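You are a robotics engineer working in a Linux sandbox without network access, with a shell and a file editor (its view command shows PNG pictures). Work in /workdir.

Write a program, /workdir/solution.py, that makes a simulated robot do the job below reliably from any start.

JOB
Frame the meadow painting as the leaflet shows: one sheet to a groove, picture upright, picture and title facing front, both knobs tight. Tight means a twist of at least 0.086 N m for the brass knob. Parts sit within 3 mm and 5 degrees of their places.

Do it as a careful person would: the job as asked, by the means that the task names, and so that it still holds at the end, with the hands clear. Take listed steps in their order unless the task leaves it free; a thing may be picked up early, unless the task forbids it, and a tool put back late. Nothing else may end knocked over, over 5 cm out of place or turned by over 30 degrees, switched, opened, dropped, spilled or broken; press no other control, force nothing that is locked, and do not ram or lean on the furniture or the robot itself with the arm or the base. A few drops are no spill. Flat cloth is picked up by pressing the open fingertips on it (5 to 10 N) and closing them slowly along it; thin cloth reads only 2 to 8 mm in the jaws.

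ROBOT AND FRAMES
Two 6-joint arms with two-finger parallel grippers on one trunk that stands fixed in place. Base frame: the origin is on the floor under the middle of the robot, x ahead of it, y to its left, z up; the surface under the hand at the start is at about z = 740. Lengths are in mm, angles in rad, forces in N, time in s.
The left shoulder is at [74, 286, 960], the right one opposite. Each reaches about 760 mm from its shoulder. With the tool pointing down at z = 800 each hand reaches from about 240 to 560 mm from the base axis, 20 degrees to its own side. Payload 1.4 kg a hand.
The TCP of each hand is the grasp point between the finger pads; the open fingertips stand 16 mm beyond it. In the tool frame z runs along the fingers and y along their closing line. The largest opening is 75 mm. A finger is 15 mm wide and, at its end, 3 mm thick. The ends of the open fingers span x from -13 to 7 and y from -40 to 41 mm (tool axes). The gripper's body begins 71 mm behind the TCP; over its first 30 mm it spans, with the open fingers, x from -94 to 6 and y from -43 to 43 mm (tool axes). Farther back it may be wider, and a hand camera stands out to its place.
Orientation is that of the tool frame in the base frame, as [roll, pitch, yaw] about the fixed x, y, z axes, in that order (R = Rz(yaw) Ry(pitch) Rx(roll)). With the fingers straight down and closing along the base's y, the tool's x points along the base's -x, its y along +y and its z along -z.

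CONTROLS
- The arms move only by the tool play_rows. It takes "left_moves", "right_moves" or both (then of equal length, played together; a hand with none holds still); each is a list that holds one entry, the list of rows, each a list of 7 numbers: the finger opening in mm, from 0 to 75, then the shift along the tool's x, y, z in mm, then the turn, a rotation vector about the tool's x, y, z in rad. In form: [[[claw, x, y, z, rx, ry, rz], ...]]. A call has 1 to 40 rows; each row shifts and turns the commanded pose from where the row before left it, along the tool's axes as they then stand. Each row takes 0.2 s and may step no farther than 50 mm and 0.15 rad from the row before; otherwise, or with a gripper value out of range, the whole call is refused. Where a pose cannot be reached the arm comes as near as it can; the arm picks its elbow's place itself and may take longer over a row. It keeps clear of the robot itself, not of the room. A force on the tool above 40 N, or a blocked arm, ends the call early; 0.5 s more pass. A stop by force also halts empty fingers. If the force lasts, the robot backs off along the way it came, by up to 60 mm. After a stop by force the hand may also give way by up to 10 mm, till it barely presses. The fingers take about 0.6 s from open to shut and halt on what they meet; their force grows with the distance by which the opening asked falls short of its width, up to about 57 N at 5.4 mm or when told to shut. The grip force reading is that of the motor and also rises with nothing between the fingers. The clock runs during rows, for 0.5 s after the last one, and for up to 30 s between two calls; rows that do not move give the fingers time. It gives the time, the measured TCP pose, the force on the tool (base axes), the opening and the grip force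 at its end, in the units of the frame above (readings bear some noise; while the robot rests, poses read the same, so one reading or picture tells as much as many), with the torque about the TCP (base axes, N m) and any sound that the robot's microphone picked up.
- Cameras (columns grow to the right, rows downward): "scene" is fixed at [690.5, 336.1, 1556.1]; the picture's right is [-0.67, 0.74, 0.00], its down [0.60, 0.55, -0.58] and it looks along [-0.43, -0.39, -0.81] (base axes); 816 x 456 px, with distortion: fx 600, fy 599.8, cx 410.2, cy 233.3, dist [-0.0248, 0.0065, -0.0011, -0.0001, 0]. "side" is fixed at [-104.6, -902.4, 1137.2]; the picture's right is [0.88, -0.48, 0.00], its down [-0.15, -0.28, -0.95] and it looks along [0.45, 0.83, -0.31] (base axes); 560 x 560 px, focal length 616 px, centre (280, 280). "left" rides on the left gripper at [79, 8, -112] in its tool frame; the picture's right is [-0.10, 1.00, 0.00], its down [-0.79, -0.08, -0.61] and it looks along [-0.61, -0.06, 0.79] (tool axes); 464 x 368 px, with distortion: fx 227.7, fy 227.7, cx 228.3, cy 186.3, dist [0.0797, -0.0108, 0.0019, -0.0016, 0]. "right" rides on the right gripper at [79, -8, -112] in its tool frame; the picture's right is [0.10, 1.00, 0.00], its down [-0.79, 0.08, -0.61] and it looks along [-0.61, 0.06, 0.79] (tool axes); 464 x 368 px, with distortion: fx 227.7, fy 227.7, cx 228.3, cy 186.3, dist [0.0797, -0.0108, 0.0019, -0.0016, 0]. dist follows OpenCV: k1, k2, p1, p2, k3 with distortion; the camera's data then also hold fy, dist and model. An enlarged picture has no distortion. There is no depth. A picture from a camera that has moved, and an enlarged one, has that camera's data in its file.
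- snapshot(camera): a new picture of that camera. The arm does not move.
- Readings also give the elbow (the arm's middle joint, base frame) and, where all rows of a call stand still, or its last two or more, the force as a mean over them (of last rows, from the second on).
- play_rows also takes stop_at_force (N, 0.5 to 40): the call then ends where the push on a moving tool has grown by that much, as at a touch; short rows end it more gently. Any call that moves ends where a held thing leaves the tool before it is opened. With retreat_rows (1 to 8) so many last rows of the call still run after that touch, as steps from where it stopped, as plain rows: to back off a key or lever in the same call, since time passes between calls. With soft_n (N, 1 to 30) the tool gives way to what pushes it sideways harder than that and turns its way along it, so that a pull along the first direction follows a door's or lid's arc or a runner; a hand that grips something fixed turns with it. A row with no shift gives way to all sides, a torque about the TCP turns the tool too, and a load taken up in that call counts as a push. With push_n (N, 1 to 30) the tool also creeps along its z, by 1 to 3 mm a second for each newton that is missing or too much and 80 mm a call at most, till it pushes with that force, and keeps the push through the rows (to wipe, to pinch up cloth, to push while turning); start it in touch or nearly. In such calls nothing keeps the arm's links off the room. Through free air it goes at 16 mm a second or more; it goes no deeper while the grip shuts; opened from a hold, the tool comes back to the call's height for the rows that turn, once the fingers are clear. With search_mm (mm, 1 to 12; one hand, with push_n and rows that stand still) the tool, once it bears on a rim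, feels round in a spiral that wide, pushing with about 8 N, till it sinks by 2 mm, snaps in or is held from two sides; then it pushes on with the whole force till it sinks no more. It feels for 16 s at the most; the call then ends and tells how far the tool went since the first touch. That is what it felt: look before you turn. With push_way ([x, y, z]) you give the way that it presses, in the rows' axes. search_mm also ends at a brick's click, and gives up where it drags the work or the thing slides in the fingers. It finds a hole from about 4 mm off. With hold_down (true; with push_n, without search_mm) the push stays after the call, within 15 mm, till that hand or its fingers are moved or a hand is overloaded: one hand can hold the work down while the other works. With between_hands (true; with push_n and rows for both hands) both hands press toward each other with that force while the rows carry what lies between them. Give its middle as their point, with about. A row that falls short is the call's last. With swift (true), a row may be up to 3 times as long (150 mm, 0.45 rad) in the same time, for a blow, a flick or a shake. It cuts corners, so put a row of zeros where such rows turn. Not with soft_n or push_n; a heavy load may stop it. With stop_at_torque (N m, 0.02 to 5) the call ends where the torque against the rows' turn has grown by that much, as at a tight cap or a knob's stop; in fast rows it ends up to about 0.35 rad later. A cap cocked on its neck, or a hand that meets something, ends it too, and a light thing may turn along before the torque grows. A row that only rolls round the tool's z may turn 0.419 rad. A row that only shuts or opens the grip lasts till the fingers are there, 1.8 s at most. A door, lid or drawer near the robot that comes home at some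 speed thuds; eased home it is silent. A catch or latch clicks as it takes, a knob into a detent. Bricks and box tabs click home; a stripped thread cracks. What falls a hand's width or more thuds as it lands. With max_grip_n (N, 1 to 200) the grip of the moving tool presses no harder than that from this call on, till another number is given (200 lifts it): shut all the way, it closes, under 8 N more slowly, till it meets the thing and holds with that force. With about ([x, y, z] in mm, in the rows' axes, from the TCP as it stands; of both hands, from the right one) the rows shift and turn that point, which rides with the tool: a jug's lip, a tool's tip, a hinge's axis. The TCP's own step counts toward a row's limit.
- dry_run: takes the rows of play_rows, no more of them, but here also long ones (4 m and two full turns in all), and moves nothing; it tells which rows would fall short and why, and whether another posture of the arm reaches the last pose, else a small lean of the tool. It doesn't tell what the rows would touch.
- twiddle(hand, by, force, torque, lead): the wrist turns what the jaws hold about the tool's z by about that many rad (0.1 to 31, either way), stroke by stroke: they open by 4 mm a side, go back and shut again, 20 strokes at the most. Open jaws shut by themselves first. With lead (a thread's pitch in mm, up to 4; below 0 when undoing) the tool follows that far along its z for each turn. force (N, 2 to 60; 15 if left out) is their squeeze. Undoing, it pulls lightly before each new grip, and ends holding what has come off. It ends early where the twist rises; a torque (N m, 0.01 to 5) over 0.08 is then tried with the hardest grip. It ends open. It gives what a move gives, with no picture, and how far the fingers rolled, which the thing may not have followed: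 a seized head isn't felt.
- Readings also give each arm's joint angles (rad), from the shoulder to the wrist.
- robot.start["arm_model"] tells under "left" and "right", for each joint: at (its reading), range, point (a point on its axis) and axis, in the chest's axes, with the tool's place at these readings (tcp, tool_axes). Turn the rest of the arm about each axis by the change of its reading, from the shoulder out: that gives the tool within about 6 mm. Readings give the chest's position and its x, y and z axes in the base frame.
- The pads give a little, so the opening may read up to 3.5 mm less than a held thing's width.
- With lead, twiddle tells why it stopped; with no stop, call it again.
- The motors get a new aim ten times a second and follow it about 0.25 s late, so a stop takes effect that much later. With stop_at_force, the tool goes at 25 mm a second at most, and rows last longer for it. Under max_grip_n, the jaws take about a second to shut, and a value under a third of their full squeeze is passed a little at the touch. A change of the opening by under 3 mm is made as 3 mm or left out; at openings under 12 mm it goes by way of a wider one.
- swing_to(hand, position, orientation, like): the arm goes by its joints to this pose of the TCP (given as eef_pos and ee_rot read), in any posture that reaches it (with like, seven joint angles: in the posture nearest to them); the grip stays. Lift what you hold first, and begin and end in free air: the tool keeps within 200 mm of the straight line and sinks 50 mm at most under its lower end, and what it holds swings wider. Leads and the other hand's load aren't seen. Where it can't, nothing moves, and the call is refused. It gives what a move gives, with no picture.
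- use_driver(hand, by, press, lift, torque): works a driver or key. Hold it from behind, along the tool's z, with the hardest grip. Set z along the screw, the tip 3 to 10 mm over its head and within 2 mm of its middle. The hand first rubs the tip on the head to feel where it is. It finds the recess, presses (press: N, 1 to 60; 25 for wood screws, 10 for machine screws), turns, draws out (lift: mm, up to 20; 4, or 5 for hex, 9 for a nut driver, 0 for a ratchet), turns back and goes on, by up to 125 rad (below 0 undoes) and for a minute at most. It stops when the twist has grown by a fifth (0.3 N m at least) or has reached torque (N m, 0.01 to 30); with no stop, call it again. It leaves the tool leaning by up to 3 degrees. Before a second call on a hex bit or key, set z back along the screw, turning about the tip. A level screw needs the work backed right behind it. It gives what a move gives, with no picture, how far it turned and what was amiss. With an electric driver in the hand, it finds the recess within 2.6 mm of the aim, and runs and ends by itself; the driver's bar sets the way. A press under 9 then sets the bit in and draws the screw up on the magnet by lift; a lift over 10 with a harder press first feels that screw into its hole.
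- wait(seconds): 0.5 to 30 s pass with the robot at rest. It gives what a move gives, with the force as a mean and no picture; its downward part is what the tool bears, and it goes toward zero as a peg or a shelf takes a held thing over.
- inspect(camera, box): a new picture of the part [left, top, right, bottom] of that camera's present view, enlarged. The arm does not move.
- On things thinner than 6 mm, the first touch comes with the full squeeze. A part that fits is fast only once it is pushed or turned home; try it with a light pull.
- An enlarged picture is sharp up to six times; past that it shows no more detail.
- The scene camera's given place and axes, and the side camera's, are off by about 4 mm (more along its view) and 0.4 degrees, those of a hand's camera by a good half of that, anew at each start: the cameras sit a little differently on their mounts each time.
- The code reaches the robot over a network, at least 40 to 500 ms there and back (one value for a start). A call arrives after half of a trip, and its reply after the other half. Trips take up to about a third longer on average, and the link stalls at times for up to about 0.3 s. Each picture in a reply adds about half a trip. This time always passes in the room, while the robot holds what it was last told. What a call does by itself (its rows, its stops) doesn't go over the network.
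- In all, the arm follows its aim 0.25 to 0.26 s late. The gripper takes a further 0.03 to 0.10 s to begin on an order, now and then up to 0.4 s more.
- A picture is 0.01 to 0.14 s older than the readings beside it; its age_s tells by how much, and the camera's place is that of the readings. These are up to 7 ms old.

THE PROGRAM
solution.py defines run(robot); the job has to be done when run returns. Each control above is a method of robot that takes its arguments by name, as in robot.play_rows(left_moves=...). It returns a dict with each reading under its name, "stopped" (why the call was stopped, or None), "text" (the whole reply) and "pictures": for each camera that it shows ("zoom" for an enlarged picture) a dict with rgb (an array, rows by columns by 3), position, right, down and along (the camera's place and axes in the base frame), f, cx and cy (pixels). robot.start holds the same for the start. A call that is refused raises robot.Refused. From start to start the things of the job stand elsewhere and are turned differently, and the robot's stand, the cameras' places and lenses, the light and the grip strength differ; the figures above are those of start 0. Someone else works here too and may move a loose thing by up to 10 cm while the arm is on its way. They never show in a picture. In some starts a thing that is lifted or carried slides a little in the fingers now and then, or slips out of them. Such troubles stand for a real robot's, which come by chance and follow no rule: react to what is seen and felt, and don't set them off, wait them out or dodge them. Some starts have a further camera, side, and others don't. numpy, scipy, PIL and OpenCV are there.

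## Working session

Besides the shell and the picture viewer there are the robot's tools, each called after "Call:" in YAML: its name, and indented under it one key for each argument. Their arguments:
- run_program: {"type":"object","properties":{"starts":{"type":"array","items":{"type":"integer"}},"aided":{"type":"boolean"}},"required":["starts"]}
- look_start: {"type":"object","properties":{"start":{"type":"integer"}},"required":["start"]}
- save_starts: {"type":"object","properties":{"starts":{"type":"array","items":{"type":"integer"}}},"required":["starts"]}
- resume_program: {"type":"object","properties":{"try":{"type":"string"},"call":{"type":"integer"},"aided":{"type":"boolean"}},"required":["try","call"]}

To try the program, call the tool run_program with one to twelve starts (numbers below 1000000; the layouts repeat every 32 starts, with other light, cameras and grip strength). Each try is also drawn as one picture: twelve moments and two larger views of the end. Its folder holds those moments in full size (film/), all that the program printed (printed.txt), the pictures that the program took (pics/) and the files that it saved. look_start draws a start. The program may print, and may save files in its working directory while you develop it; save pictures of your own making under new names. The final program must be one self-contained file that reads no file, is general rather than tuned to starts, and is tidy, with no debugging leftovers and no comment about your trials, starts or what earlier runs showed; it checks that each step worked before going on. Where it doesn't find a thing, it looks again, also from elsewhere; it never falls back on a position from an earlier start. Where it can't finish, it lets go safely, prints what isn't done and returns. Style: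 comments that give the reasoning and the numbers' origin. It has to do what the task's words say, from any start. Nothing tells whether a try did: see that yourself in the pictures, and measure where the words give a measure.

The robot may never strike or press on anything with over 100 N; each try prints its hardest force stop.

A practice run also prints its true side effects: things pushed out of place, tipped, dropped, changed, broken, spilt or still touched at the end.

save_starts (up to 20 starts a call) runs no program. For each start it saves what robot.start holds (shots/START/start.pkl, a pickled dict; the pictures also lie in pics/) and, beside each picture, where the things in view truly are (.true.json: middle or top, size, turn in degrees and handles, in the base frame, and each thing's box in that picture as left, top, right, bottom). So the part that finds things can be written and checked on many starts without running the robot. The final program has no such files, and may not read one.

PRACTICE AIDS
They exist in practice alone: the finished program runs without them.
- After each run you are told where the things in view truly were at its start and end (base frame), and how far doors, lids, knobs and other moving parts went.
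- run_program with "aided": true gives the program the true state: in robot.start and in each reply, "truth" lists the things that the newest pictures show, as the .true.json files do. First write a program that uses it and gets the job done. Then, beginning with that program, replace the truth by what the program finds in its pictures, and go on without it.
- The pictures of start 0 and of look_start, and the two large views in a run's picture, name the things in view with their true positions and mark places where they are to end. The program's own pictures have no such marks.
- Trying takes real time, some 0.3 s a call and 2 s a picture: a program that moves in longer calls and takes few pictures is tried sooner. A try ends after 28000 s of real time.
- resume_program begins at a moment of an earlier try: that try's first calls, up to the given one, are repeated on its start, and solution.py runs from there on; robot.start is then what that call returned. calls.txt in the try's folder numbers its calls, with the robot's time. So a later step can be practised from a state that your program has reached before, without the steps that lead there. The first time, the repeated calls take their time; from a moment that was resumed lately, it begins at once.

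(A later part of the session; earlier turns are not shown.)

```bash
cd /workdir && cat dev/src/f_bench.py
```

```text
# ---------------------------------------------------------------------------
# What is known of the bench, and planning on it
# ---------------------------------------------------------------------------

BACK_OFF = 32.0  # the hand comes to a part, and leaves it, by this far along its fingers
LIFT = 32.0  # enough to draw any part out of its slot
GOOD = 0.45  # an ease from which on a move has all the room that it needs
BEADS = {name: shape.beads() for name, shape in SHAPES.items()}


class Trouble(Exception):
    """A step did not go as planned."""


class Bench:
    """Each thing's pose is kept in the frame of its holder: the table (None), another thing or a hand."""

    def __init__(self, start):
        self.arms = {hand: Arm(start, hand) for hand in HANDS}
        self.poses, self.holder = {}, {}
        self.margin = 12.0  # kept from everything on the way
        self.random = np.random.default_rng(0)

    def imagine(self):
        """A copy in which things can be moved for trial."""
        other = copy.copy(self)
        other.poses, other.holder = dict(self.poses), dict(self.holder)
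        return other

    def chain(self, name):
        return [] if name is None else self.chain(self.holder.get(name)) + [name]

    def pose(self, name):
        first, *rest = self.chain(name)
        return (self.arms[first].pose() if first in HANDS else self.poses[first]) @ place(self.poses, rest)

    def put(self, name, pose, holder=None):
        self.poses[name], self.holder[name] = pose, holder

    def things(self, holder):
        return [name for name in self.holder if self.holder[name] == holder]

    def other(self, arm):
        return self.arms[HANDS[arm.hand == HANDS[0]]]

    # Keeping clear -----------------------------------------------------------

    def tool_balls(self, arm):
        """The balls of the hand and of what it holds."""
        balls = [hand_balls(arm.opening)]
        for name in self.things(arm.hand):
            balls.append(np.c_[carry(self.poses[name], BEADS[name]), np.zeros(len(BEADS[name]))])
        return np.concatenate(balls)

    def company(self, arm, postures=None):
        """The balls of an arm as it stands, or at these postures, for the other arm to keep off."""
        middles, radii = arm.balls(arm.joints[None] if postures is None else postures, self.tool_balls(arm))
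        return middles.reshape(-1, 3), np.tile(radii, len(middles))

    def clearance(self, arm, joints, tool_balls, ignore=(), company=None):
        """For each posture, the least distance from the things, from the arm's own links and from the company."""
        middles, radii = arm.balls(joints, tool_balls)
        outer, tool = slice(6, None), slice(len(arm.limbs), None)  # the first six balls stay high above the bench
        gaps = [SURROUNDINGS.gap(middles[:, outer]) - radii[outer]]
        for name in self.holder:
            if name not in ignore and self.chain(name)[0] not in HANDS:
                gaps.append(SHAPES[name].gap(carry(inv(self.pose(name)), middles[:, outer])) - radii[outer])
        gaps += [np.linalg.norm(middles[:, tool] - middles[:, k, None], axis=2) - radii[tool] - radii[k] for k in range(6)]
        if company is not None:
            between = cdist(middles.reshape(-1, 3), company[0]) - company[1]
            gaps.append(between.min(axis=1).reshape(len(joints), -1) - radii)
        return np.min([gap.min(axis=1) for gap in gaps], axis=0)

    def path(self, arm, goal):
        """Postures from the present one to the goal, with free straight ways between them: a lazy road map."""
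        balls, company = self.tool_balls(arm), self.company(self.other(arm))
        ends = np.array([arm.joints, goal])
        tight = self.clearance(arm, ends, balls, company=company)
        if not tight[1] > -1:
            return None

        def free(a, b):
            way = np.linspace(a, b, int(np.linalg.norm((a - b) * LEVERS) / 10) + 3)
            # At its ends the way is closer to things than the margin, and has to draw away from them.
            need = np.minimum((tight - 1.5 + 0.12 * cdist(way * LEVERS, ends * LEVERS)).min(axis=1), self.margin)
            return all((self.clearance(arm, way[k::3], balls, company=company) > need[k::3]).all() for k in (1, 0, 2))

        if free(*ends):
            return ends
        for count in (150, 400, 1000):
            nodes = np.r_[ends, self.stops(arm, ends, count)]
            nodes = nodes[np.r_[True, True, self.clearance(arm, nodes[2:], balls, company=company) > self.margin]]
            # The power makes short, likely free edges cheaper than long ones.
            lengths, known = cdist(nodes * LEVERS, nodes * LEVERS) ** 1.4, set()
            for _ in range(count):
                before = dijkstra(lengths, indices=0, return_predecessors=True)[1]
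                if before[1] < 0:
                    break
                route = [1]
                while route[0] != 0:
                    route.insert(0, before[route[0]])
                for a, b in zip(route, route[1:]):
                    if (a, b) not in known and not free(nodes[a], nodes[b]):
                        lengths[a, b] = lengths[b, a] = 0
                        break
                    known.add((a, b))
                else:
                    for k in range(len(route) - 2, 0, -1):
                        if free(nodes[route[k - 1]], nodes[route[k + 1]]):
                            del route[k]
                    return nodes[route]
        return None

    def stops(self, arm, ends, count):
        """Postures to pass through: some above and beside the ends, some scattered about the line between them."""
        near = frame(np.tile(np.eye(3), (count, 1, 1)), self.random.normal((0, 0, 50), 40, (count, 3)))
        near = arm.solve(near @ arm.pose(ends)[self.random.integers(2, size=count)])
        wide = ends[0] + self.random.random((2 * count, 1)) * (ends[1] - ends[0])
        wide += self.random.normal(0, 0.45, wide.shape) * self.random.random((2 * count, 1))
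        stops = np.r_[near[:count // 3], wide]
        return stops[arm.room(stops) > 0.05][:count]

    # Choosing holds ----------------------------------------------------------

    def ease(self, arm, name, way, grasps):
        """How well each grasp does for a part that goes this way: 1 with room to spare, below 0 not at all.

        At the way's last pose the hand also has to come or leave along its fingers.
        """
        steps = [pose @ grasps.tools for pose in way]
        steps += [steps[-1] @ shift(z=-BACK_OFF * part) for part in (0.5, 1)]
        joints = arm.solve(np.concatenate(steps)).reshape(len(steps), -1, 6)
        ease = np.minimum(arm.room(joints).min(axis=0) / 0.2 - 0.15, 1)
        for width in np.unique(grasps.widths[ease > 0]):
            pick = (ease > 0) & (grasps.widths == width)
            gap = self.clearance(arm, joints[:, pick].reshape(-1, 6), hand_balls(open_width(name, width)), [name])
            # Fingertips come within two or three millimetres of a top or a neighbour in most holds.
            ease[pick] = np.minimum(ease[pick], 0.5 + gap.reshape(len(steps), -1).min(axis=0) / 2)
        return ease

    def taking(self, arm, name, pose=None, grasps=None):
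        pose = self.pose(name) if pose is None else pose
        return self.ease(arm, name, [shift(z=LIFT) @ pose, pose], grasps or GRASPS[name])

    def fitting(self, arm, name, grasps=None):
        """Ease of each grasp (columns) for putting the part in its place by each of its ways (rows)."""
        grasps = grasps or GRASPS[name]
        if name in KNOBS:
            # A knob is round, so only the tool's tilt counts. A stroke of 180 degrees is ample.
            _, firsts, kinds = np.unique(grasps.tools[:, 2, :3].round(2) + 0.0, axis=0, return_index=True, return_inverse=True)
            return np.array([[(self.stroke(arm, name, grasps[k])[1] - 50) / 190 for k in firsts]])[:, kinds.ravel()]
        return np.array([np.where(grasps.fits, self.ease(arm, name, self.pose("foot") @ way, grasps), -1) for way in ways(name)])

    def stroke(self, arm, name, grasp):
        """The longest clockwise turn of a knob on its stud with this hold: the heading at its start, and its length."""
        headings = np.arange(360, 0, -10)
        turned = Grasps(frame(rot(headings[:, None] * DEG * Z)) @ grasp.tools, *np.tile([grasp.widths, [0], [1]], 36))
        way = self.pose("foot") @ ways(name)[0]
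        free, joints = self.ease(arm, name, way, turned) > 0, arm.solve(way[-1] @ turned.tools)
        linked = free & np.roll(free, -1) & (np.abs(joints - np.roll(joints, -1, axis=0)).max(axis=1) < 0.5)
        runs = [np.argmin(np.r_[np.roll(linked, -k), False]) for k in range(36)]
        return headings[np.argmax(runs)], 10 * max(runs)

    def best_hold(self, name, pose=None):
        """Ease, arm and grasp with which one hand takes the part and puts it in its place."""
        return self.choose(name, {arm: np.minimum(self.taking(arm, name, pose), self.fitting(arm, name).max(axis=0))
                                  for arm in self.arms.values()})

    def choose(self, name, eases):
        grasps = GRASPS[name]
        arm = max(eases, key=lambda arm: merit(eases[arm], grasps).max())
        best = merit(eases[arm], grasps).argmax()
        return eases[arm][best], arm, grasps[best]

    def meeting(self, name, giver, holds, eases):
        """Plan a hand-over from one of these holds: its ease, the hold, the other hand's grasp, the part's pose."""
        taker, grasps, best = self.other(giver), GRASPS[name], (-1, None, None, None)
        fitting = self.fitting(taker, name).max(axis=0)
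        pairs = np.add.outer(merit(eases, holds), merit(fitting, grasps))
        order = zip(*np.unravel_index(np.argsort(-pairs, axis=None), pairs.shape))
        apart_enough = ((a, b) for a, b in order if min(eases[a], fitting[b]) > 0 and hands_gap(name, holds[a], grasps[b]) > 6)
        for a, b in itertools.islice(apart_enough, 12):
            ease, pose = self.mid_air(name, giver, holds[a], grasps[b])
            best = max(best, (min(ease, eases[a], fitting[b]), holds[a], grasps[b], pose), key=lambda plan: plan[0])
            if best[0] > GOOD:
                break
        return best

    def mid_air(self, name, giver, hold, grasp, count=4000):
        """Ease and pose of a place for the part, between the arms and above the things, where both holds are in reach."""
        taker, middle = self.other(giver), (hold.tools[0, :3, 3] + grasp.tools[0, :3, 3]) / 2
        turns = Rotation.random(count, random_state=self.random).as_matrix()
        poses = frame(turns, self.random.uniform((270, -130, 960), (450, 130, 1130), (count, 3)) - turns @ middle)
        joints = [np.array([arm.solve(poses @ held.tools[0] @ shift(z=-back)) for back in (0, BACK_OFF)])
                  for arm, held in ((giver, hold), (taker, grasp))]
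        room = np.minimum(giver.room(joints[0]), taker.room(joints[1])).min(axis=0)
        beads = np.c_[carry(inv(hold.tools[0]), BEADS[name]), np.zeros(len(BEADS[name]))]
        wide = [hand_balls(open_width(name, held.widths[0])) for held in (hold, grasp)]
        for k in np.argsort(-room)[:30]:
            if room[k] < 0.05:
                break
            limbs, radii = giver.balls(joints[0][:1, k], wide[0][:0])
            theirs, sizes = taker.balls(joints[1][:1, k], wide[1][:0])
            gaps = [self.clearance(giver, joints[0][:, k], np.r_[wide[0], beads], [name], (theirs[0], sizes)),
                    self.clearance(taker, joints[1][:, k], wide[1], [name], (limbs[0], radii))]
            if np.min(gaps) > 20:
                return room[k] / 0.2 - 0.15, poses[k]
        return -1, None

    def stopover(self, name, arm, holds, eases):
        """Plan to stand the part on the table so that it can be taken anew: ease, the hold, the part's pose."""
        known = [carry(self.pose(base), SHAPES[base].corners)[:, :2] for base in ("foot", "board", "rack")]
        # Only the table between these three is known to be there.
        rim, best = ConvexHull(np.concatenate(known)).equations, (-1, None, None)
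        stand = TABLE_Z + (DEPTHS[name] if name in ("title block", "bottom rail") else 0)
        spots = self.random.uniform(self.pose("foot")[:2, 3] - 300, self.pose("foot")[:2, 3] + 300, (4000, 2))
        spots = spots[(spots @ rim[:, :2].T + rim[:, 2]).max(axis=1) < 0]
        tops = [(x, y, self.pose("board")[2, 3] + stand - TABLE_Z) for x, y, _ in carry(self.pose("board"), BOARD_SPOTS)]
        for x, y, z in [(x, y, stand) for x, y in spots[:250]] + tops * 8:
            pose = level(x, y, z, self.random.uniform(-180, 180))
            beads = carry(shift(z=12) @ pose, BEADS[name])
            if min(SHAPES[thing].gap(carry(inv(self.pose(thing)), beads)).min()
                   for thing in self.holder if thing != name) < 10:
                continue
            setting = np.minimum(eases, self.taking(arm, name, pose, holds))
            pick = merit(setting, holds).argmax()
            if setting[pick] > max(best[0], 0):
                best = max(best, (min(setting[pick], self.best_hold(name, pose)[0]), holds[pick], pose), key=lambda plan: plan[0])
                if best[0] > GOOD:
                    break
        return best

    def first_hold(self, name):
        """Ease, arm and grasp to take a part with: straight to its place if that is easy, else by way of a change of grip."""
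        plans = [self.best_hold(name)]
        taking = {arm: self.taking(arm, name) for arm in self.arms.values()}
        for change in (self.meeting, self.stopover)[name in SMALL:2 if name not in POSTS + SHEETS else 1]:
            for arm in sorted(taking, key=lambda arm: -taking[arm].max()):
                if max(plan[0] for plan in plans) < GOOD and taking[arm].max() > 0:
                    ease, hold = change(name, arm, GRASPS[name], taking[arm])[:2]
                    # A change of grip is a risk of its own.
                    plans.append((ease - 0.15 * (ease < GOOD), arm, hold))
        return max(plans, key=lambda plan: plan[0])

    # Choosing where to look from ---------------------------------------------

    def lookouts(self, arm, target, distances, company, count=5000):
        """Free postures, with the camera's pose, at which the target shows above the fingers in the picture."""
        draw = self.random.uniform
        up, around = np.arcsin(draw(0.3, 1, count)), draw(0, 2 * np.pi, count)
        sight = -np.c_[np.cos(up) * np.cos(around), np.cos(up) * np.sin(around), np.sin(up)]
        ray = unit(np.c_[draw(-0.3, 0.3, count), draw(-0.45, -0.25, count), np.ones(count)])
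        onto = unit(np.cross(ray, sight)) * np.arccos((ray * sight).sum(axis=1))[:, None]
        eyes = target - sight * draw(*distances, (count, 1))
        cameras = frame(rot(sight * draw(-np.pi, np.pi, (count, 1))) @ rot(onto), eyes)
        joints = arm.solve(cameras @ inv(arm.camera()))
        keep = arm.room(joints) > 0.08
        keep[keep] = self.clearance(arm, joints[keep], self.tool_balls(arm), company=company) > self.margin + 8
        return joints[keep], cameras[keep]

    def screens(self, arm, apart_from=()):
        """All that may hide something from this arm's camera, each as shape and chain."""
        other, limbs = self.other(arm), Shape()
        middles, radii = other.balls(other.joints[None], hand_balls(other.opening)[-6:])
        for middle, radius in zip(middles[0], radii):
            limbs.ball(middle, radius)
        return ([(SHAPES[name], self.chain(name)) for name in self.holder if name not in (*apart_from, "clear pane")]
                + [(hand_shape(each.opening), [each.hand]) for each in self.arms.values()] + [(limbs, [])])


def merit(eases, grasps):
    return np.minimum(eases, 0.7) - 0.12 * grasps.costs - 10 * (eases <= 0)


def hands_gap(name, hold, grasp):
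    """Distance between two hands on one part, also while one of them comes or leaves with its fingers open."""
    balls = [hand_balls(open_width(name, held.widths[0])) for held in (hold, grasp)]
    gaps = []
    for backs in ((0, 0), (0, BACK_OFF), (BACK_OFF, 0)):
        a, b = (carry(held.tools[0] @ shift(z=-back), its[:, :3]) for held, back, its in zip((hold, grasp), backs, balls))
        gaps.append((cdist(a, b) - balls[0][:, 3:] - balls[1][:, 3]).min())
        if gaps[-1] < 0:
            break
    return min(gaps)
```

```bash
cd /workdir && cat dev/src/g_worker.py
```

```text
# ---------------------------------------------------------------------------
# Moving and looking
# ---------------------------------------------------------------------------

HAND_DOUBT = spread(1.5, 0.3)  # what the fitted flaws leave of a hand's error
DOWN = turn(Y, 180)
PARKED = {"left": shift(235, 400, 1015) @ DOWN, "right": shift(235, -430, 1015) @ DOWN}


def lying(mm, degrees):
    """The doubt about a thing that stands on the table."""
    return spread((mm, mm, 0), (0, 0, degrees))


class Worker(Bench):
    """The bench together with the robot that works on it."""

    def __init__(self, robot):
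        super().__init__(robot.start)
        self.robot, self.reply = robot, robot.start

    def note(self, reply):
        self.reply = reply
        for hand, arm in self.arms.items():
            arm.joints, arm.opening = arm.inverse(arm.reading(reply))[0], round(reply[hand + "_gripper_width"])

    def play(self, arm, aims, **limits):
        """Command these poses, a row each."""
        for first in range(0, len(aims), 40):
            chunk = aims[first:first + 40]
            steps = untwist(inv(np.r_[[arm.aim], chunk[:-1]]) @ chunk)
            rows = [[float(arm.claw), *step] for step in steps.tolist()]
            self.note(self.robot.play_rows(**{arm.hand + "_moves": [rows]}, **limits))
            arm.aim = chunk[-1]
            if self.reply["stopped"] or apart(arm.aim, arm.reading(self.reply))[0] > 30:
                arm.aim, arm.goal, arm.trim = arm.reading(self.reply), arm.joints, np.zeros(3)
                raise Trouble(f"the {arm.hand} hand was stopped: {self.reply['stopped'] or 'it fell short'}")

    def follow(self, arm, postures, stride=32.0, **limits):
        """Go through the postures in rows of `stride` mm at most, and of 0.13 rad, which is near the limit."""
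        way = [arm.inverse(arm.aim)[0]]
        for posture in postures:
            fine = arm.forward(np.linspace(way[-1], posture, 9))
            steps = untwist(inv(fine[:-1]) @ fine[1:]) * 8
            rows = max(np.linalg.norm(steps[:, :3], axis=1).max() / stride,
                       np.linalg.norm(steps[:, 3:], axis=1).max() / min(0.13, stride / 100))
            way += list(np.linspace(way[-1], posture, int(rows) + 2)[1:])
        self.play(arm, arm.forward(np.array(way[1:])), **limits)

    def glide(self, arm, *poses, stride=10.0, **limits):
        """Take the tool along straight lines through these true poses."""
        way = [arm.pose(arm.goal)]
        for pose in poses:
            far, angle = apart(way[-1], pose)
            count = int(max(far / stride, angle / 5)) + 1
            way += [blend(way[-1], pose, (k + 1) / count) for k in range(count)]
        postures = arm.solve(shift(*arm.trim) @ np.array(way[1:]))
        if arm.room(postures).min() < -0.02:
            raise Trouble(f"the {arm.hand} hand cannot reach there")
        arm.goal = arm.solve(poses[-1])[0]
        self.follow(arm, postures, 1.5 * stride, **limits)

    def settle(self, arm, pose, tolerance, point=(0, 0, 0), run_up=()):
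        """Glide to the pose and trim the command till the readings put that point of the tool where it belongs.

        Friction holds the joints back by up to 2 mm against the way they go, so a run-up in the direction of the
        move that follows makes the trim hold good for that move.
        """
        for _ in range(7):
            self.glide(arm, *run_up, pose, stride=4)
            miss = carry(pose, point) - carry(arm.pose(), point)
            if np.linalg.norm(miss * (1, 1, 0.5)) < tolerance:  # height matters least
                return
            if np.linalg.norm(miss + arm.trim) > 13:
                raise Trouble(f"something is in the way of the {arm.hand} hand")
            # The joints stick and slip by about a millimetre, so the whole miss would overshoot.
            arm.trim = np.clip(arm.trim + 0.7 * miss, -10, 10)

    def go(self, arm, posture):
        """Go to a posture round all things, if there is a way."""
        route = self.path(arm, posture)
        if route is not None:
            arm.slack, arm.trim, arm.goal = np.eye(4), np.zeros(3), posture
            # The arm trails its command and would cut corners, so it rests for a row at each.
            self.follow(arm, np.repeat(route[1:], 2, axis=0))
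        return route is not None

    def park(self, arm):
        home = arm.inverse(PARKED[arm.hand])[0]
        return np.abs(home - arm.joints).max() < 0.05 or self.go(arm, home)

    def travel(self, arm, posture):
        """Go to a posture. The other hand is sent home if it is in the way."""
        if not (self.go(arm, posture) or (self.park(self.other(arm)) and self.go(arm, posture))):
            raise Trouble(f"no free way for the {arm.hand} hand")

    def make_way(self, arm, tools):
        """Send the other hand home if it is near any of these poses of the tool."""
        other = self.other(arm)
        postures = arm.solve(np.array(tools))
        if arm.room(postures).min() < 0:
            raise Trouble(f"the {arm.hand} hand cannot reach there")
        mine, theirs = self.company(arm, postures), self.company(other)
        if (cdist(mine[0], theirs[0]) - mine[1][:, None] - theirs[1]).min() < 25:
            self.park(other)

    def set_claw(self, arm, opening, rows=4, **limits):
        arm.claw = opening
        self.play(arm, np.array([arm.aim] * rows), **limits)

    # Looking -----------------------------------------------------------------

    def picture(self, arm, focus=None):
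        """A picture from the arm's camera, enlarged on the points of the focus if they fill little of it."""
        (f, middle, size), box = arm.lens, None
        if focus is not None:
            seen = carry(inv(arm.pose() @ arm.camera()), focus)
            pixels = middle + f * seen[:, :2] / np.maximum(seen[:, 2:], 1)
            low, high = np.clip(pixels.min(axis=0) - 12, 0, size), np.clip(pixels.max(axis=0) + 12, 0, size)
            # Past four times, the edges are wider than the fit's reach.
            half = size * np.clip(((high - low) / size).max(), 0.25, 1) / 2
            middle = np.clip((low + high) / 2, half, size - half)
            box = [int(edge) for edge in (*(middle - half), *(middle + half))] if half[0] < 0.42 * size[0] else None
        if box:
            picture = Picture(self.robot.inspect(camera=arm.hand, box=box)["pictures"]["zoom"])
        else:
            picture = Picture(self.robot.snapshot(camera=arm.hand)["pictures"][arm.hand])
        # The arm creeps on after a move; the picture's own place is the newest reading.
        arm.joints = arm.inverse(picture.pose @ inv(arm.eye))[0]
        return picture

    def view(self, arm, picture, names):
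        bodies = {name: (SHAPES[name], self.chain(name)) for name in names}
        return View(picture, [arm.hand, arm.camera()], bodies, self.screens(arm, names))

    def all_poses(self):
        return {**self.poses, **{hand: arm.pose() for hand, arm in self.arms.items()}}

    def look(self, arms, doubts, focus=None, beside=()):
        """Fit the doubted things, and those `beside` them, to new pictures. Nothing is taken over yet."""
        views = [self.view(arm, self.picture(arm, focus), [*doubts, *beside]) for arm in arms]
        hands = {arm.hand: HAND_DOUBT for arm in arms}
        near, wide = (Fit(self.all_poses(), {**{name: scale * doubt for name, doubt in doubts.items()}, **hands}, views).solve()
                      for scale in (1, 3))
        # Things slip and get pushed, so they are also sought farther off; that needs clearly better evidence.
        return wide if wide.score() > near.score() + 3 else near

    def believe(self, fit):
        for name in fit.free:
            if name in HANDS:
                arm = self.arms[name]
                arm.slack = fit[name] @ inv(fit.prior[name]) @ arm.slack
            else:
                self.poses[name] = fit[name]

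    def watch(self, arm, points, company=None, across=None, anew=False):
        """Take the arm's camera to where it sees most of the points, best with the direction `across` in the picture.

        With `anew`, a view that differs from the present one is preferred.
        """
        target = points.mean(axis=0)
        joints, cameras = self.lookouts(arm, target, (170, 400), company or self.company(self.other(arm)))
        if not len(joints):
            return False
        sights, far = unit(target - cameras[:, :3, 3]), np.linalg.norm(target - cameras[:, :3, 3], axis=1)
        # Steep views show no heights, flat ones no holes.
        worth = -np.linalg.norm((joints - arm.joints) * LEVERS, axis=1) / 4000 - far / 400 - np.abs(sights[:, 2] + 0.65)
        worth -= 0 if across is None else np.abs(sights @ across)
        worth += anew * np.minimum(np.linalg.norm(sights - unit(target - (arm.pose() @ arm.camera())[:3, 3]), axis=1), 0.5) * 2
        best, poses = np.argsort(-worth)[:80], self.all_poses()
        screens = self.screens(arm)
        for k in best:
            poses[arm.hand] = cameras[k] @ inv(arm.camera())
            seen = carry(inv(cameras[k]), points)
            hidden = (np.abs(seen[:, :2]) > (0.9, 0.72) * seen[:, 2:]).any(axis=1)  # the picture's rim
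            for shape, chain in screens:
                to_body = inv(place(poses, chain))
                hidden |= shape.hides(carry(to_body, points), carry(to_body, cameras[k, :3, 3]))
            worth[k] -= 3 * hidden.mean()
        return any(self.go(arm, joints[k]) for k in best[np.argsort(-worth[best])][:5])

    # Finding the arms' flaws -------------------------------------------------

    def survey(self, views=9):
        """Look at the three large things from postures that differ as much as they can, and fit the flaws to that."""
        bases, sightings = ("foot", "board", "rack"), []
        self.margin = 35.0  # until then the hands may be 5 degrees and 20 mm from their readings
        for arm in self.arms.values():
            company = self.company(self.other(arm))
            choice = np.concatenate([self.lookouts(arm, self.pose(base)[:3, 3], (210, 380), company)[0] for base in bases])
            been = [arm.joints]
            while len(been) <= views and len(choice):
                novelty = cdist(choice, been).min(axis=1)
                # The first looks stay close to home, while little is known.
                pick = novelty.argmin() if len(been) == 1 else np.argsort(-novelty)[len(choice) // (4 * len(been))]
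                posture, choice = choice[pick], np.delete(choice, pick, axis=0)
                if not self.go(arm, posture):
                    continue
                been.append(posture)
                sightings += self.sight(arm, bases, spread(9, 3) if sum(s[0] is arm for s in sightings) < 6 else spread(3, 1))
                self.fit_flaws(bases, sightings)
            self.park(arm)
            if sum(s[0] is arm for s in sightings) < 6:
                raise Trouble(f"the {arm.hand} camera did not recognise the bench")
        self.margin = 12.0

    def family(self, base):
        """A thing and the parts on it that show firm edges; the sheets lean in their slots."""
        return [base] + [name for name in self.things(base) if name not in SHEETS]

    def sight(self, arm, bases, doubt):
        """For each large thing in a new picture: arm, joints, its name, the camera's pose from it, and that pose's weight."""
        picture, sightings = self.picture(arm), []
        view = self.view(arm, picture, [name for base in bases for name in self.family(base)])
        whole = Fit(self.all_poses(), {arm.hand: doubt, **dict.fromkeys(bases, lying(2, 0.7))}, [view]).solve()
        for base in bases:
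            views = [self.view(arm, picture, self.family(base))]
            fit = Fit(whole.poses(), {arm.hand: spread(5, 1.5)}, views).refine(views)
            if sum(fit.count.values()) > 45 and fit.support[base] > 0.4:
                covariance = fit.root(arm.hand) @ fit.root(arm.hand).T + spread(0.3, 0.07) ** 2
                sightings.append((arm, arm.joints, base, inv(fit[base]) @ fit[arm.hand] @ arm.camera(),
                                  np.linalg.inv(np.linalg.cholesky(covariance))))
        return sightings

    def fit_flaws(self, bases, sightings):
        """Least squares on both arms' flaws and the places of the large things."""
        if not sightings:
            return
        size, loose = FLAWS.size, lying(8, 3)[:, [0, 1, 5]]

        def unpack(z):
            flaws = {hand: FLAWS + FLAW_SPREAD * z[k * size:(k + 1) * size].reshape(FLAWS.shape) for k, hand in enumerate(HANDS)}
            return flaws, {base: self.poses[base] @ twist(loose @ part) for base, part in zip(bases, z[2 * size:].reshape(-1, 3))}

        def misses(z):
            (flaws, poses), found = unpack(z), [z]
            for hand, arm in self.arms.items():
                mine = [s[1:] for s in sightings if s[0] is arm]
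                if mine:
                    joints, names, cameras, weights = zip(*mine)
                    seen = np.array([poses[name] for name in names]) @ np.array(cameras) @ inv(arm.eye @ twist(flaws[hand][4]))
                    miss = np.einsum("nij,nj->ni", weights, untwist(inv(seen) @ arm.model(np.array(joints), flaws[hand])))
                    # A wrong sighting, or one of a thing that was moved, loses its say.
                    found.append((miss / (1 + (miss ** 2).sum(axis=1, keepdims=True) / 15) ** 0.35).ravel())
            return np.concatenate(found)

        known = [np.divide(arm.flaws - FLAWS, FLAW_SPREAD, out=np.zeros_like(FLAWS), where=FLAW_SPREAD > 0) for arm in self.arms.values()]
        flaws, poses = unpack(least_squares(misses, np.r_[np.ravel(known), np.zeros(3 * len(bases))], max_nfev=12).x)
        self.poses.update(poses)
        for hand, arm in self.arms.items():
            arm.flaws = flaws[hand]
```

```bash
cd /workdir && cat dev/src/i_job.py dev/run1.py dev/run2.py
```

```text
# ---------------------------------------------------------------------------
# Taking, handing over and fitting the parts
# ---------------------------------------------------------------------------

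AWAY = shift(z=-BACK_OFF)
POST_DOUBT = spread((0.3, 0.3, 0.1), (0.4, 0.2, 0.7))  # an upright has 0.4 mm of play in its mortise


class Fitter(Worker):

    def __init__(self, robot):
        super().__init__(robot)
        self.grasp = {}  # with which each part was last taken

    def hold(self, name):
        """The present hold on a part, as a list of one grasp."""
        return Grasps(inv(self.poses[name]), self.grasp[name].widths, 0, self.grasp[name].fits)

    def slide(self, name, scale=1.0):
        """The doubt about a held part: flat pads let it slide along them and turn about their closing line."""
        hold = inv(self.poses[name])
        turns, zero = hold[:3, :3], np.zeros((3, 3))
        adjoint = np.block([[turns, np.cross(np.eye(3), hold[:3, 3]) @ turns], [zero, turns]])
        return adjoint @ spread((2 * scale, 0.7, 2 * scale), (0.4, 2 * scale, 0.5))

    def loose(self, name):
        """The doubts about a part that is not in a hand, and about what it stands on."""
        holder = self.holder[name]
        if holder is None:
            return {name: lying(2.5, 1) if name == "foot" else spread((3, 3, 1), (2, 2, 3))}
        if name in SHEETS:
            # The fingers set a sheet upright as they shut, so its lean does not matter.
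            return {holder: lying(2, 0.6)}
        return {holder: lying(2, 0.6), name: POST_DOUBT if name in POSTS else lying(2, 2)}

    def take(self, arm, name, grasp):
        tool, width = grasp.tools[0], grasp.widths[0]
        start = self.pose(name) @ tool
        self.make_way(arm, [start @ AWAY, start, shift(z=LIFT) @ start])
        self.set_claw(arm, open_width(name, width))
        self.travel(arm, arm.solve(start @ AWAY)[0])
        doubts = self.loose(name)
        fit = self.look([arm], doubts, beside=self.family(self.holder[name]) if self.holder[name] else ())
        self.believe(fit)
        self.close_on(arm, name, grasp)
        if name != "foot":
            self.glide(arm, shift(z=LIFT) @ arm.pose(arm.goal), stride=5)

    def close_on(self, arm, name, grasp):
        target = self.pose(name) @ grasp.tools[0]
        self.settle(arm, target @ shift(z=-0.8 * BACK_OFF), 1.5, run_up=[target @ AWAY])
        self.settle(arm, target, 1.0)
        pose = self.pose(name)
        self.set_claw(arm, 0, max_grip_n=200)
        if not -4.5 < arm.opening - grasp.widths[0] < 2.5:
            raise Trouble(f"the {arm.hand} hand missed the {name}")
        # The pads centre the part between them and turn its faces their way.
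        off = untwist(inv(arm.pose()) @ pose @ grasp.tools[0]) * (1, 0, 1, 0, 1, 0)
        self.put(name, twist(off) @ inv(grasp.tools[0]), arm.hand)
        self.grasp[name] = grasp

    def let_go(self, arm, name, holder):
        pose = self.pose(name)
        self.set_claw(arm, open_width(name, self.grasp[name].widths[0]))
        self.put(name, pose if holder is None else inv(self.pose(holder)) @ pose, holder)
        self.glide(arm, arm.pose(arm.goal) @ AWAY, stride=6)

    def hand_over(self, giver, name, grasp, pose):
        taker = self.other(giver)
        self.travel(giver, giver.solve(pose @ inv(self.poses[name]))[0])
        self.set_claw(taker, open_width(name, grasp.widths[0]))
        self.travel(taker, taker.solve(self.pose(name) @ grasp.tools[0] @ AWAY)[0])
        self.believe(self.look([giver, taker], {name: self.slide(name)}))
        width = self.grasp[name].widths[0]
        self.close_on(taker, name, grasp)
        self.set_claw(giver, open_width(name, width))
        self.glide(giver, giver.pose(giver.goal) @ AWAY, stride=6)

    def site(self, name):
        """The foot's pose; for what goes on top of the uprights, shifted and turned as their tops are."""
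        foot = self.pose("foot")
        if name in POSTS + ["bottom rail", "title block"]:
            return foot
        tops = np.array([carry(self.poses[post], (0, 0, POST_HEIGHT)) for post in POSTS])
        middle = tops[KNOBS.index(name)] - SEATS[name][:3, 3] + (FRAME_X, 0, 0) if name in KNOBS else tops.mean(axis=0)
        across = np.arctan2(*(tops[1] - tops[0])[:2]) / DEG
        return foot @ level(*middle[:2], 0, 0 if name in KNOBS else -across) @ shift(-FRAME_X)

    def frame_doubts(self):
        return {"foot": lying(2, 0.7), **{name: POST_DOUBT for name in POSTS if self.holder[name] == "foot"}}

    def mouth(self, name):
        """Points round the opening that the part goes into, in the foot's frame."""
        x, y, z = SEATS[name][:3, 3]
        if name in POSTS + ["bottom rail", "title block"]:
            return np.array([(x + a, y + b, 0) for a in (-15, 15) for b in (-35, 35)])
        return np.array([(FRAME_X + a, b, POST_HEIGHT + c) for a in (-16, 16) for c in (2, 30)
                         for b in ((y - 12, y + 12) if name in KNOBS else (-POST_Y, -45, 45, POST_Y))])

    def line_up(self, arm, name, way, anew=False):
        """Bring the part to where it waits, and the other hand's camera to where it can watch."""
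        tools = self.site(name) @ way @ inv(self.poses[name])
        tools = np.r_[tools, tools[-1:] @ AWAY]
        self.make_way(arm, tools)
        self.travel(arm, arm.solve(tools[0])[0])
        focus = self.focus(name)
        # The two cameras should look from different sides; a sheet has to be seen by its face.
        across = self.pose("foot")[:3, 1] if name in SHEETS else unit(focus.mean(axis=0) - (arm.pose() @ arm.camera())[:3, 3])
        self.watch(self.other(arm), focus, self.company(arm, arm.solve(tools)), across, anew)
        self.measure(arm, name)

    def focus(self, name):
        """Points on the opening and on the held part's lower end."""
        beads = carry(self.pose(name), BEADS[name])
        beads = beads[beads[:, 2] < beads[:, 2].min() + 60]
        return np.r_[carry(self.pose("foot"), self.mouth(name)), beads[::len(beads) // 24 + 1]]

    def measure(self, arm, name):
        """Fit the held part and the frame in both cameras."""
        self.believe(self.look([arm, self.other(arm)], {**self.frame_doubts(), name: self.slide(name)}, self.focus(name),
                               [part for part in self.things("foot") if part.endswith("rail")]))

    def steer(self, arm, name, *poses, **how):
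        """Take the held part through these poses in the frame of its site."""
        self.glide(arm, *(self.site(name) @ np.array(poses) @ inv(self.poses[name])), **how)

    def aim_at(self, arm, name, pose, point, onward=-Z):
        """Bring that point of the part to where it is at this pose, ready to go onward."""
        start, end = self.site(name) @ np.array([shift(*-7 * onward) @ pose, pose]) @ inv(self.poses[name])
        self.settle(arm, end, 0.6, carry(self.poses[name], point), [start])

    def lag(self, arm, onward=-Z):
        """How far the hand stays short of where it was sent, along a direction in the foot's frame."""
        return (arm.pose(arm.goal) - arm.pose())[:3, 3] @ self.pose("foot")[:3, :3] @ onward

    def insert(self, arm, name, way):
        """Lower a part with tenons or holes into its seat."""
        depth, seat = DEPTHS[name], way[-1]
        tip = (0, 0, 0 if name == "top rail" else -depth)
        for attempt in range(4):
            self.aim_at(arm, name, shift(z=depth + 3) @ seat, tip)
            self.measure(arm, name)
            self.aim_at(arm, name, shift(z=depth + 3) @ seat, tip)
            # The arm gives 2 mm for each newton. So lightly pressed, a part that stands on the rim follows a circle.
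            circle = [shift(*min(a / 80, 4) * turn(Z, a)[:3, 0], ) @ shift(z=depth - 2 - a / 360) @ seat for a in range(0, 721, 30)]
            self.steer(arm, name, *circle * (attempt > 1), shift(z=depth - 10) @ seat, stride=2.5)
            if self.lag(arm) < 5:
                self.steer(arm, name, shift(z=-4) @ seat, stride=2.5)
                if self.lag(arm) < 7:
                    return self.steer(arm, name, shift(z=-1) @ seat)
            self.measure(arm, name)
            self.steer(arm, name, way[0], stride=4)
        raise Trouble(f"the {name} did not go in")

    def thread(self, arm, name, mouth, gate, width):
        """Get a part in between the uprights, where it has less than 1 mm of room a side.

        It goes in by one corner, which then pushes its upright aside. At the pose `mouth` the part's leading edge
        lies along the y of the `gate`, and it goes on against the gate's z.
        """
        def tipped(side, out, height, degrees=4):
            corner = side * width / 2
            return gate @ shift(0, corner + side * out, height) @ turn(X, -degrees * side) @ shift(0, -corner) @ inv(gate) @ mouth

        def room(side):
            return arm.room(arm.solve(self.site(name) @ tipped(side, -2.5, 4) @ inv(self.poses[name])))[0]

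        side, onward = max((-1, 1), key=room), -gate[:3, 2]
        corner = carry(inv(mouth) @ gate, (0, side * width / 2, 0))
        self.steer(arm, name, tipped(side, 0, 12, 0))
        for _ in range(3):
            self.aim_at(arm, name, tipped(side, -2.5, 4), corner, onward)
            self.measure(arm, name)
            self.aim_at(arm, name, tipped(side, -2.5, 4), corner, onward)
            self.steer(arm, name, tipped(side, -2.5, -4.5), tipped(side, 2.5, -4.5), tipped(side, 2.5, -12), tipped(side, 2, -20, 1), stride=2)
            if self.lag(arm, onward) < 6:
                return
            self.measure(arm, name)
            self.steer(arm, name, tipped(side, 0, 12), stride=4)
        raise Trouble(f"the {name} did not get in between the uprights")

    def fit_sheet(self, arm, name, way):
        mouth = shift(z=DEPTHS[name]) @ SEATS[name]
        self.thread(arm, name, mouth, mouth, SHEET_WIDTH)
        self.steer(arm, name, shift(z=-28) @ mouth, stride=2)
        tips = carry(self.site(name) @ way[-1] @ inv(self.poses[name]), [(-6, 0, 16), (6, 0, 16)])[:, 2].min()
        # However the sheet sits in the fingers, their tips stop just above the sheets that are in.
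        self.steer(arm, name, shift(z=FOOT_Z + RAIL_FLOOR + SHEET_HEIGHT + 2.5 - tips) @ way[-1], stride=7)
        if self.lag(arm) > 6:
            raise Trouble(f"the {name} sticks in its grooves")

    def fit_rail(self, arm, name, way):
        corners = carry(way[1], SHAPES[name].corners)
        lead = corners[corners[:, 0].argmax()]
        gate = shift(FRAME_X - 16, 0, lead[2]) @ turn(Y, -90)
        self.thread(arm, name, shift(FRAME_X - 16 - lead[0]) @ way[1], gate, RAIL_LENGTH)
        self.steer(arm, name, way[1], shift(z=12) @ way[-1], stride=3)
        self.measure(arm, name)
        self.aim_at(arm, name, shift(z=5) @ way[-1], (0, 0, -10))
        self.steer(arm, name, shift(z=-1) @ way[-1], stride=2)
        self.measure(arm, name)

    def fit_part(self, arm, name):
        choice = self.fitting(arm, name, self.hold(name))[:, 0].argmax()
        way = ways(name)[choice]
        self.line_up(arm, name, way)
        (self.fit_sheet if name in SHEETS else self.fit_rail if name == "bottom rail" else self.insert)(arm, name, way)
        self.let_go(arm, name, "foot")
        self.poses[name] = SEATS[name] @ (FLIP if choice else np.eye(4))
        other = self.other(arm)
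        beads = carry(self.pose(name), BEADS[name])
        fit = self.look([arm, other], {**self.frame_doubts(), name: spread((2, 1, 3), (1, 5 if name == "bottom rail" else 1, 1))}, beads)
        self.believe(fit)

    def do(self, name):
        for _ in range(6):
            holder = self.holder[name]
            if holder not in HANDS:
                ease, arm, grasp = self.first_hold(name)
                if ease <= 0:
                    raise Trouble(f"no way to take the {name}")
                self.take(arm, name, grasp)
                continue
            arm, hold = self.arms[holder], self.hold(name)
            direct = self.fitting(arm, name, hold).max()
            if direct < GOOD - 0.15:
                if name not in SMALL:
                    ease, _, grasp, pose = self.meeting(name, arm, hold, np.ones(1))
                    if ease > max(direct, 0):
                        self.hand_over(arm, name, grasp, pose)
                        continue
                if name not in POSTS + SHEETS:
                    ease, _, pose = self.stopover(name, arm, hold, np.ones(1))
                    if ease > max(direct, 0):
                        self.set_down(arm, name, pose)
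                        continue
            return self.fit_part(arm, name)

    def set_down(self, arm, name, pose):
        tool = pose @ inv(self.poses[name])
        self.make_way(arm, [shift(z=LIFT) @ tool, tool, tool @ AWAY])
        self.travel(arm, arm.solve(shift(z=LIFT) @ tool)[0])
        self.believe(self.look([arm], {name: self.slide(name)}))
        tool = pose @ inv(self.poses[name])
        self.settle(arm, shift(z=5) @ tool, 1)
        self.glide(arm, shift(z=-1.5) @ tool, stride=2)
        self.let_go(arm, name, None)
        self.put(name, pose)
def run(robot):
    if 'STATE' in globals(): W=load_state(Counter(robot),STATE)
    else:
        W=Fitter(Counter(robot))
        truth_bench(W,robot.start['truth']);W.margin=20
        for a in W.arms.values(): W.park(a)
        W.survey()
    for n in SEATS:
        if W.holder[n]=='foot' or n in KNOBS: continue
        save_state(W,n)
        try: W.do(n)
        except Trouble as e: print(n,e);break
def run(robot):
    W=load_state(Counter(robot),STATE);arm=W.arms['right'];n=KNOBS[0];seat=SEATS[n];L=140;h=arm.hand
    W.aim_at(arm,n,shift(z=11)@seat,(0,0,0))
    W.steer(arm,n,shift(z=1)@seat,stride=2);hold=inv(W.poses[n]);site=W.site(n)
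    def at(a): return site@shift(z=1)@seat@turn(Z,-a)@hold
    for k,g in enumerate([12]*14+[20,20,30,30,57,57]):
        W.set_claw(arm,0,max_grip_n=g);out=[];gf=W.reply[h+'_grip_force']
        for a in (35,70,105,140):
            W.glide(arm,*[at(b) for b in np.linspace(a-28,a,5)]);out.append(W.reply[h+'_ft_torque'][2])
            if 'sound' in W.reply['text'] or 'hear' in W.reply['text']: log(W.reply['text'][-200:])
        W.set_claw(arm,32);out.append(W.reply[h+'_ft_torque'][2])
        if k==0: W.put(n,shift(z=4)@seat,'foot')
        W.glide(arm,*[at(b) for b in range(130,-1,-10)])
        f=W.look([arm],{**W.frame_doubts(),n:spread((.3,.3,2),(.5,.5,0))},carry(W.pose(n),BEADS[n]*2),['top rail']);W.believe(f);site=W.site(n)
        log('K',k,g,gf,out,'z %.2f'%(inv(seat)@W.poses[n])[2,3],'foot',six(W.pose('foot'))[[0,1,5]].round(1))
```

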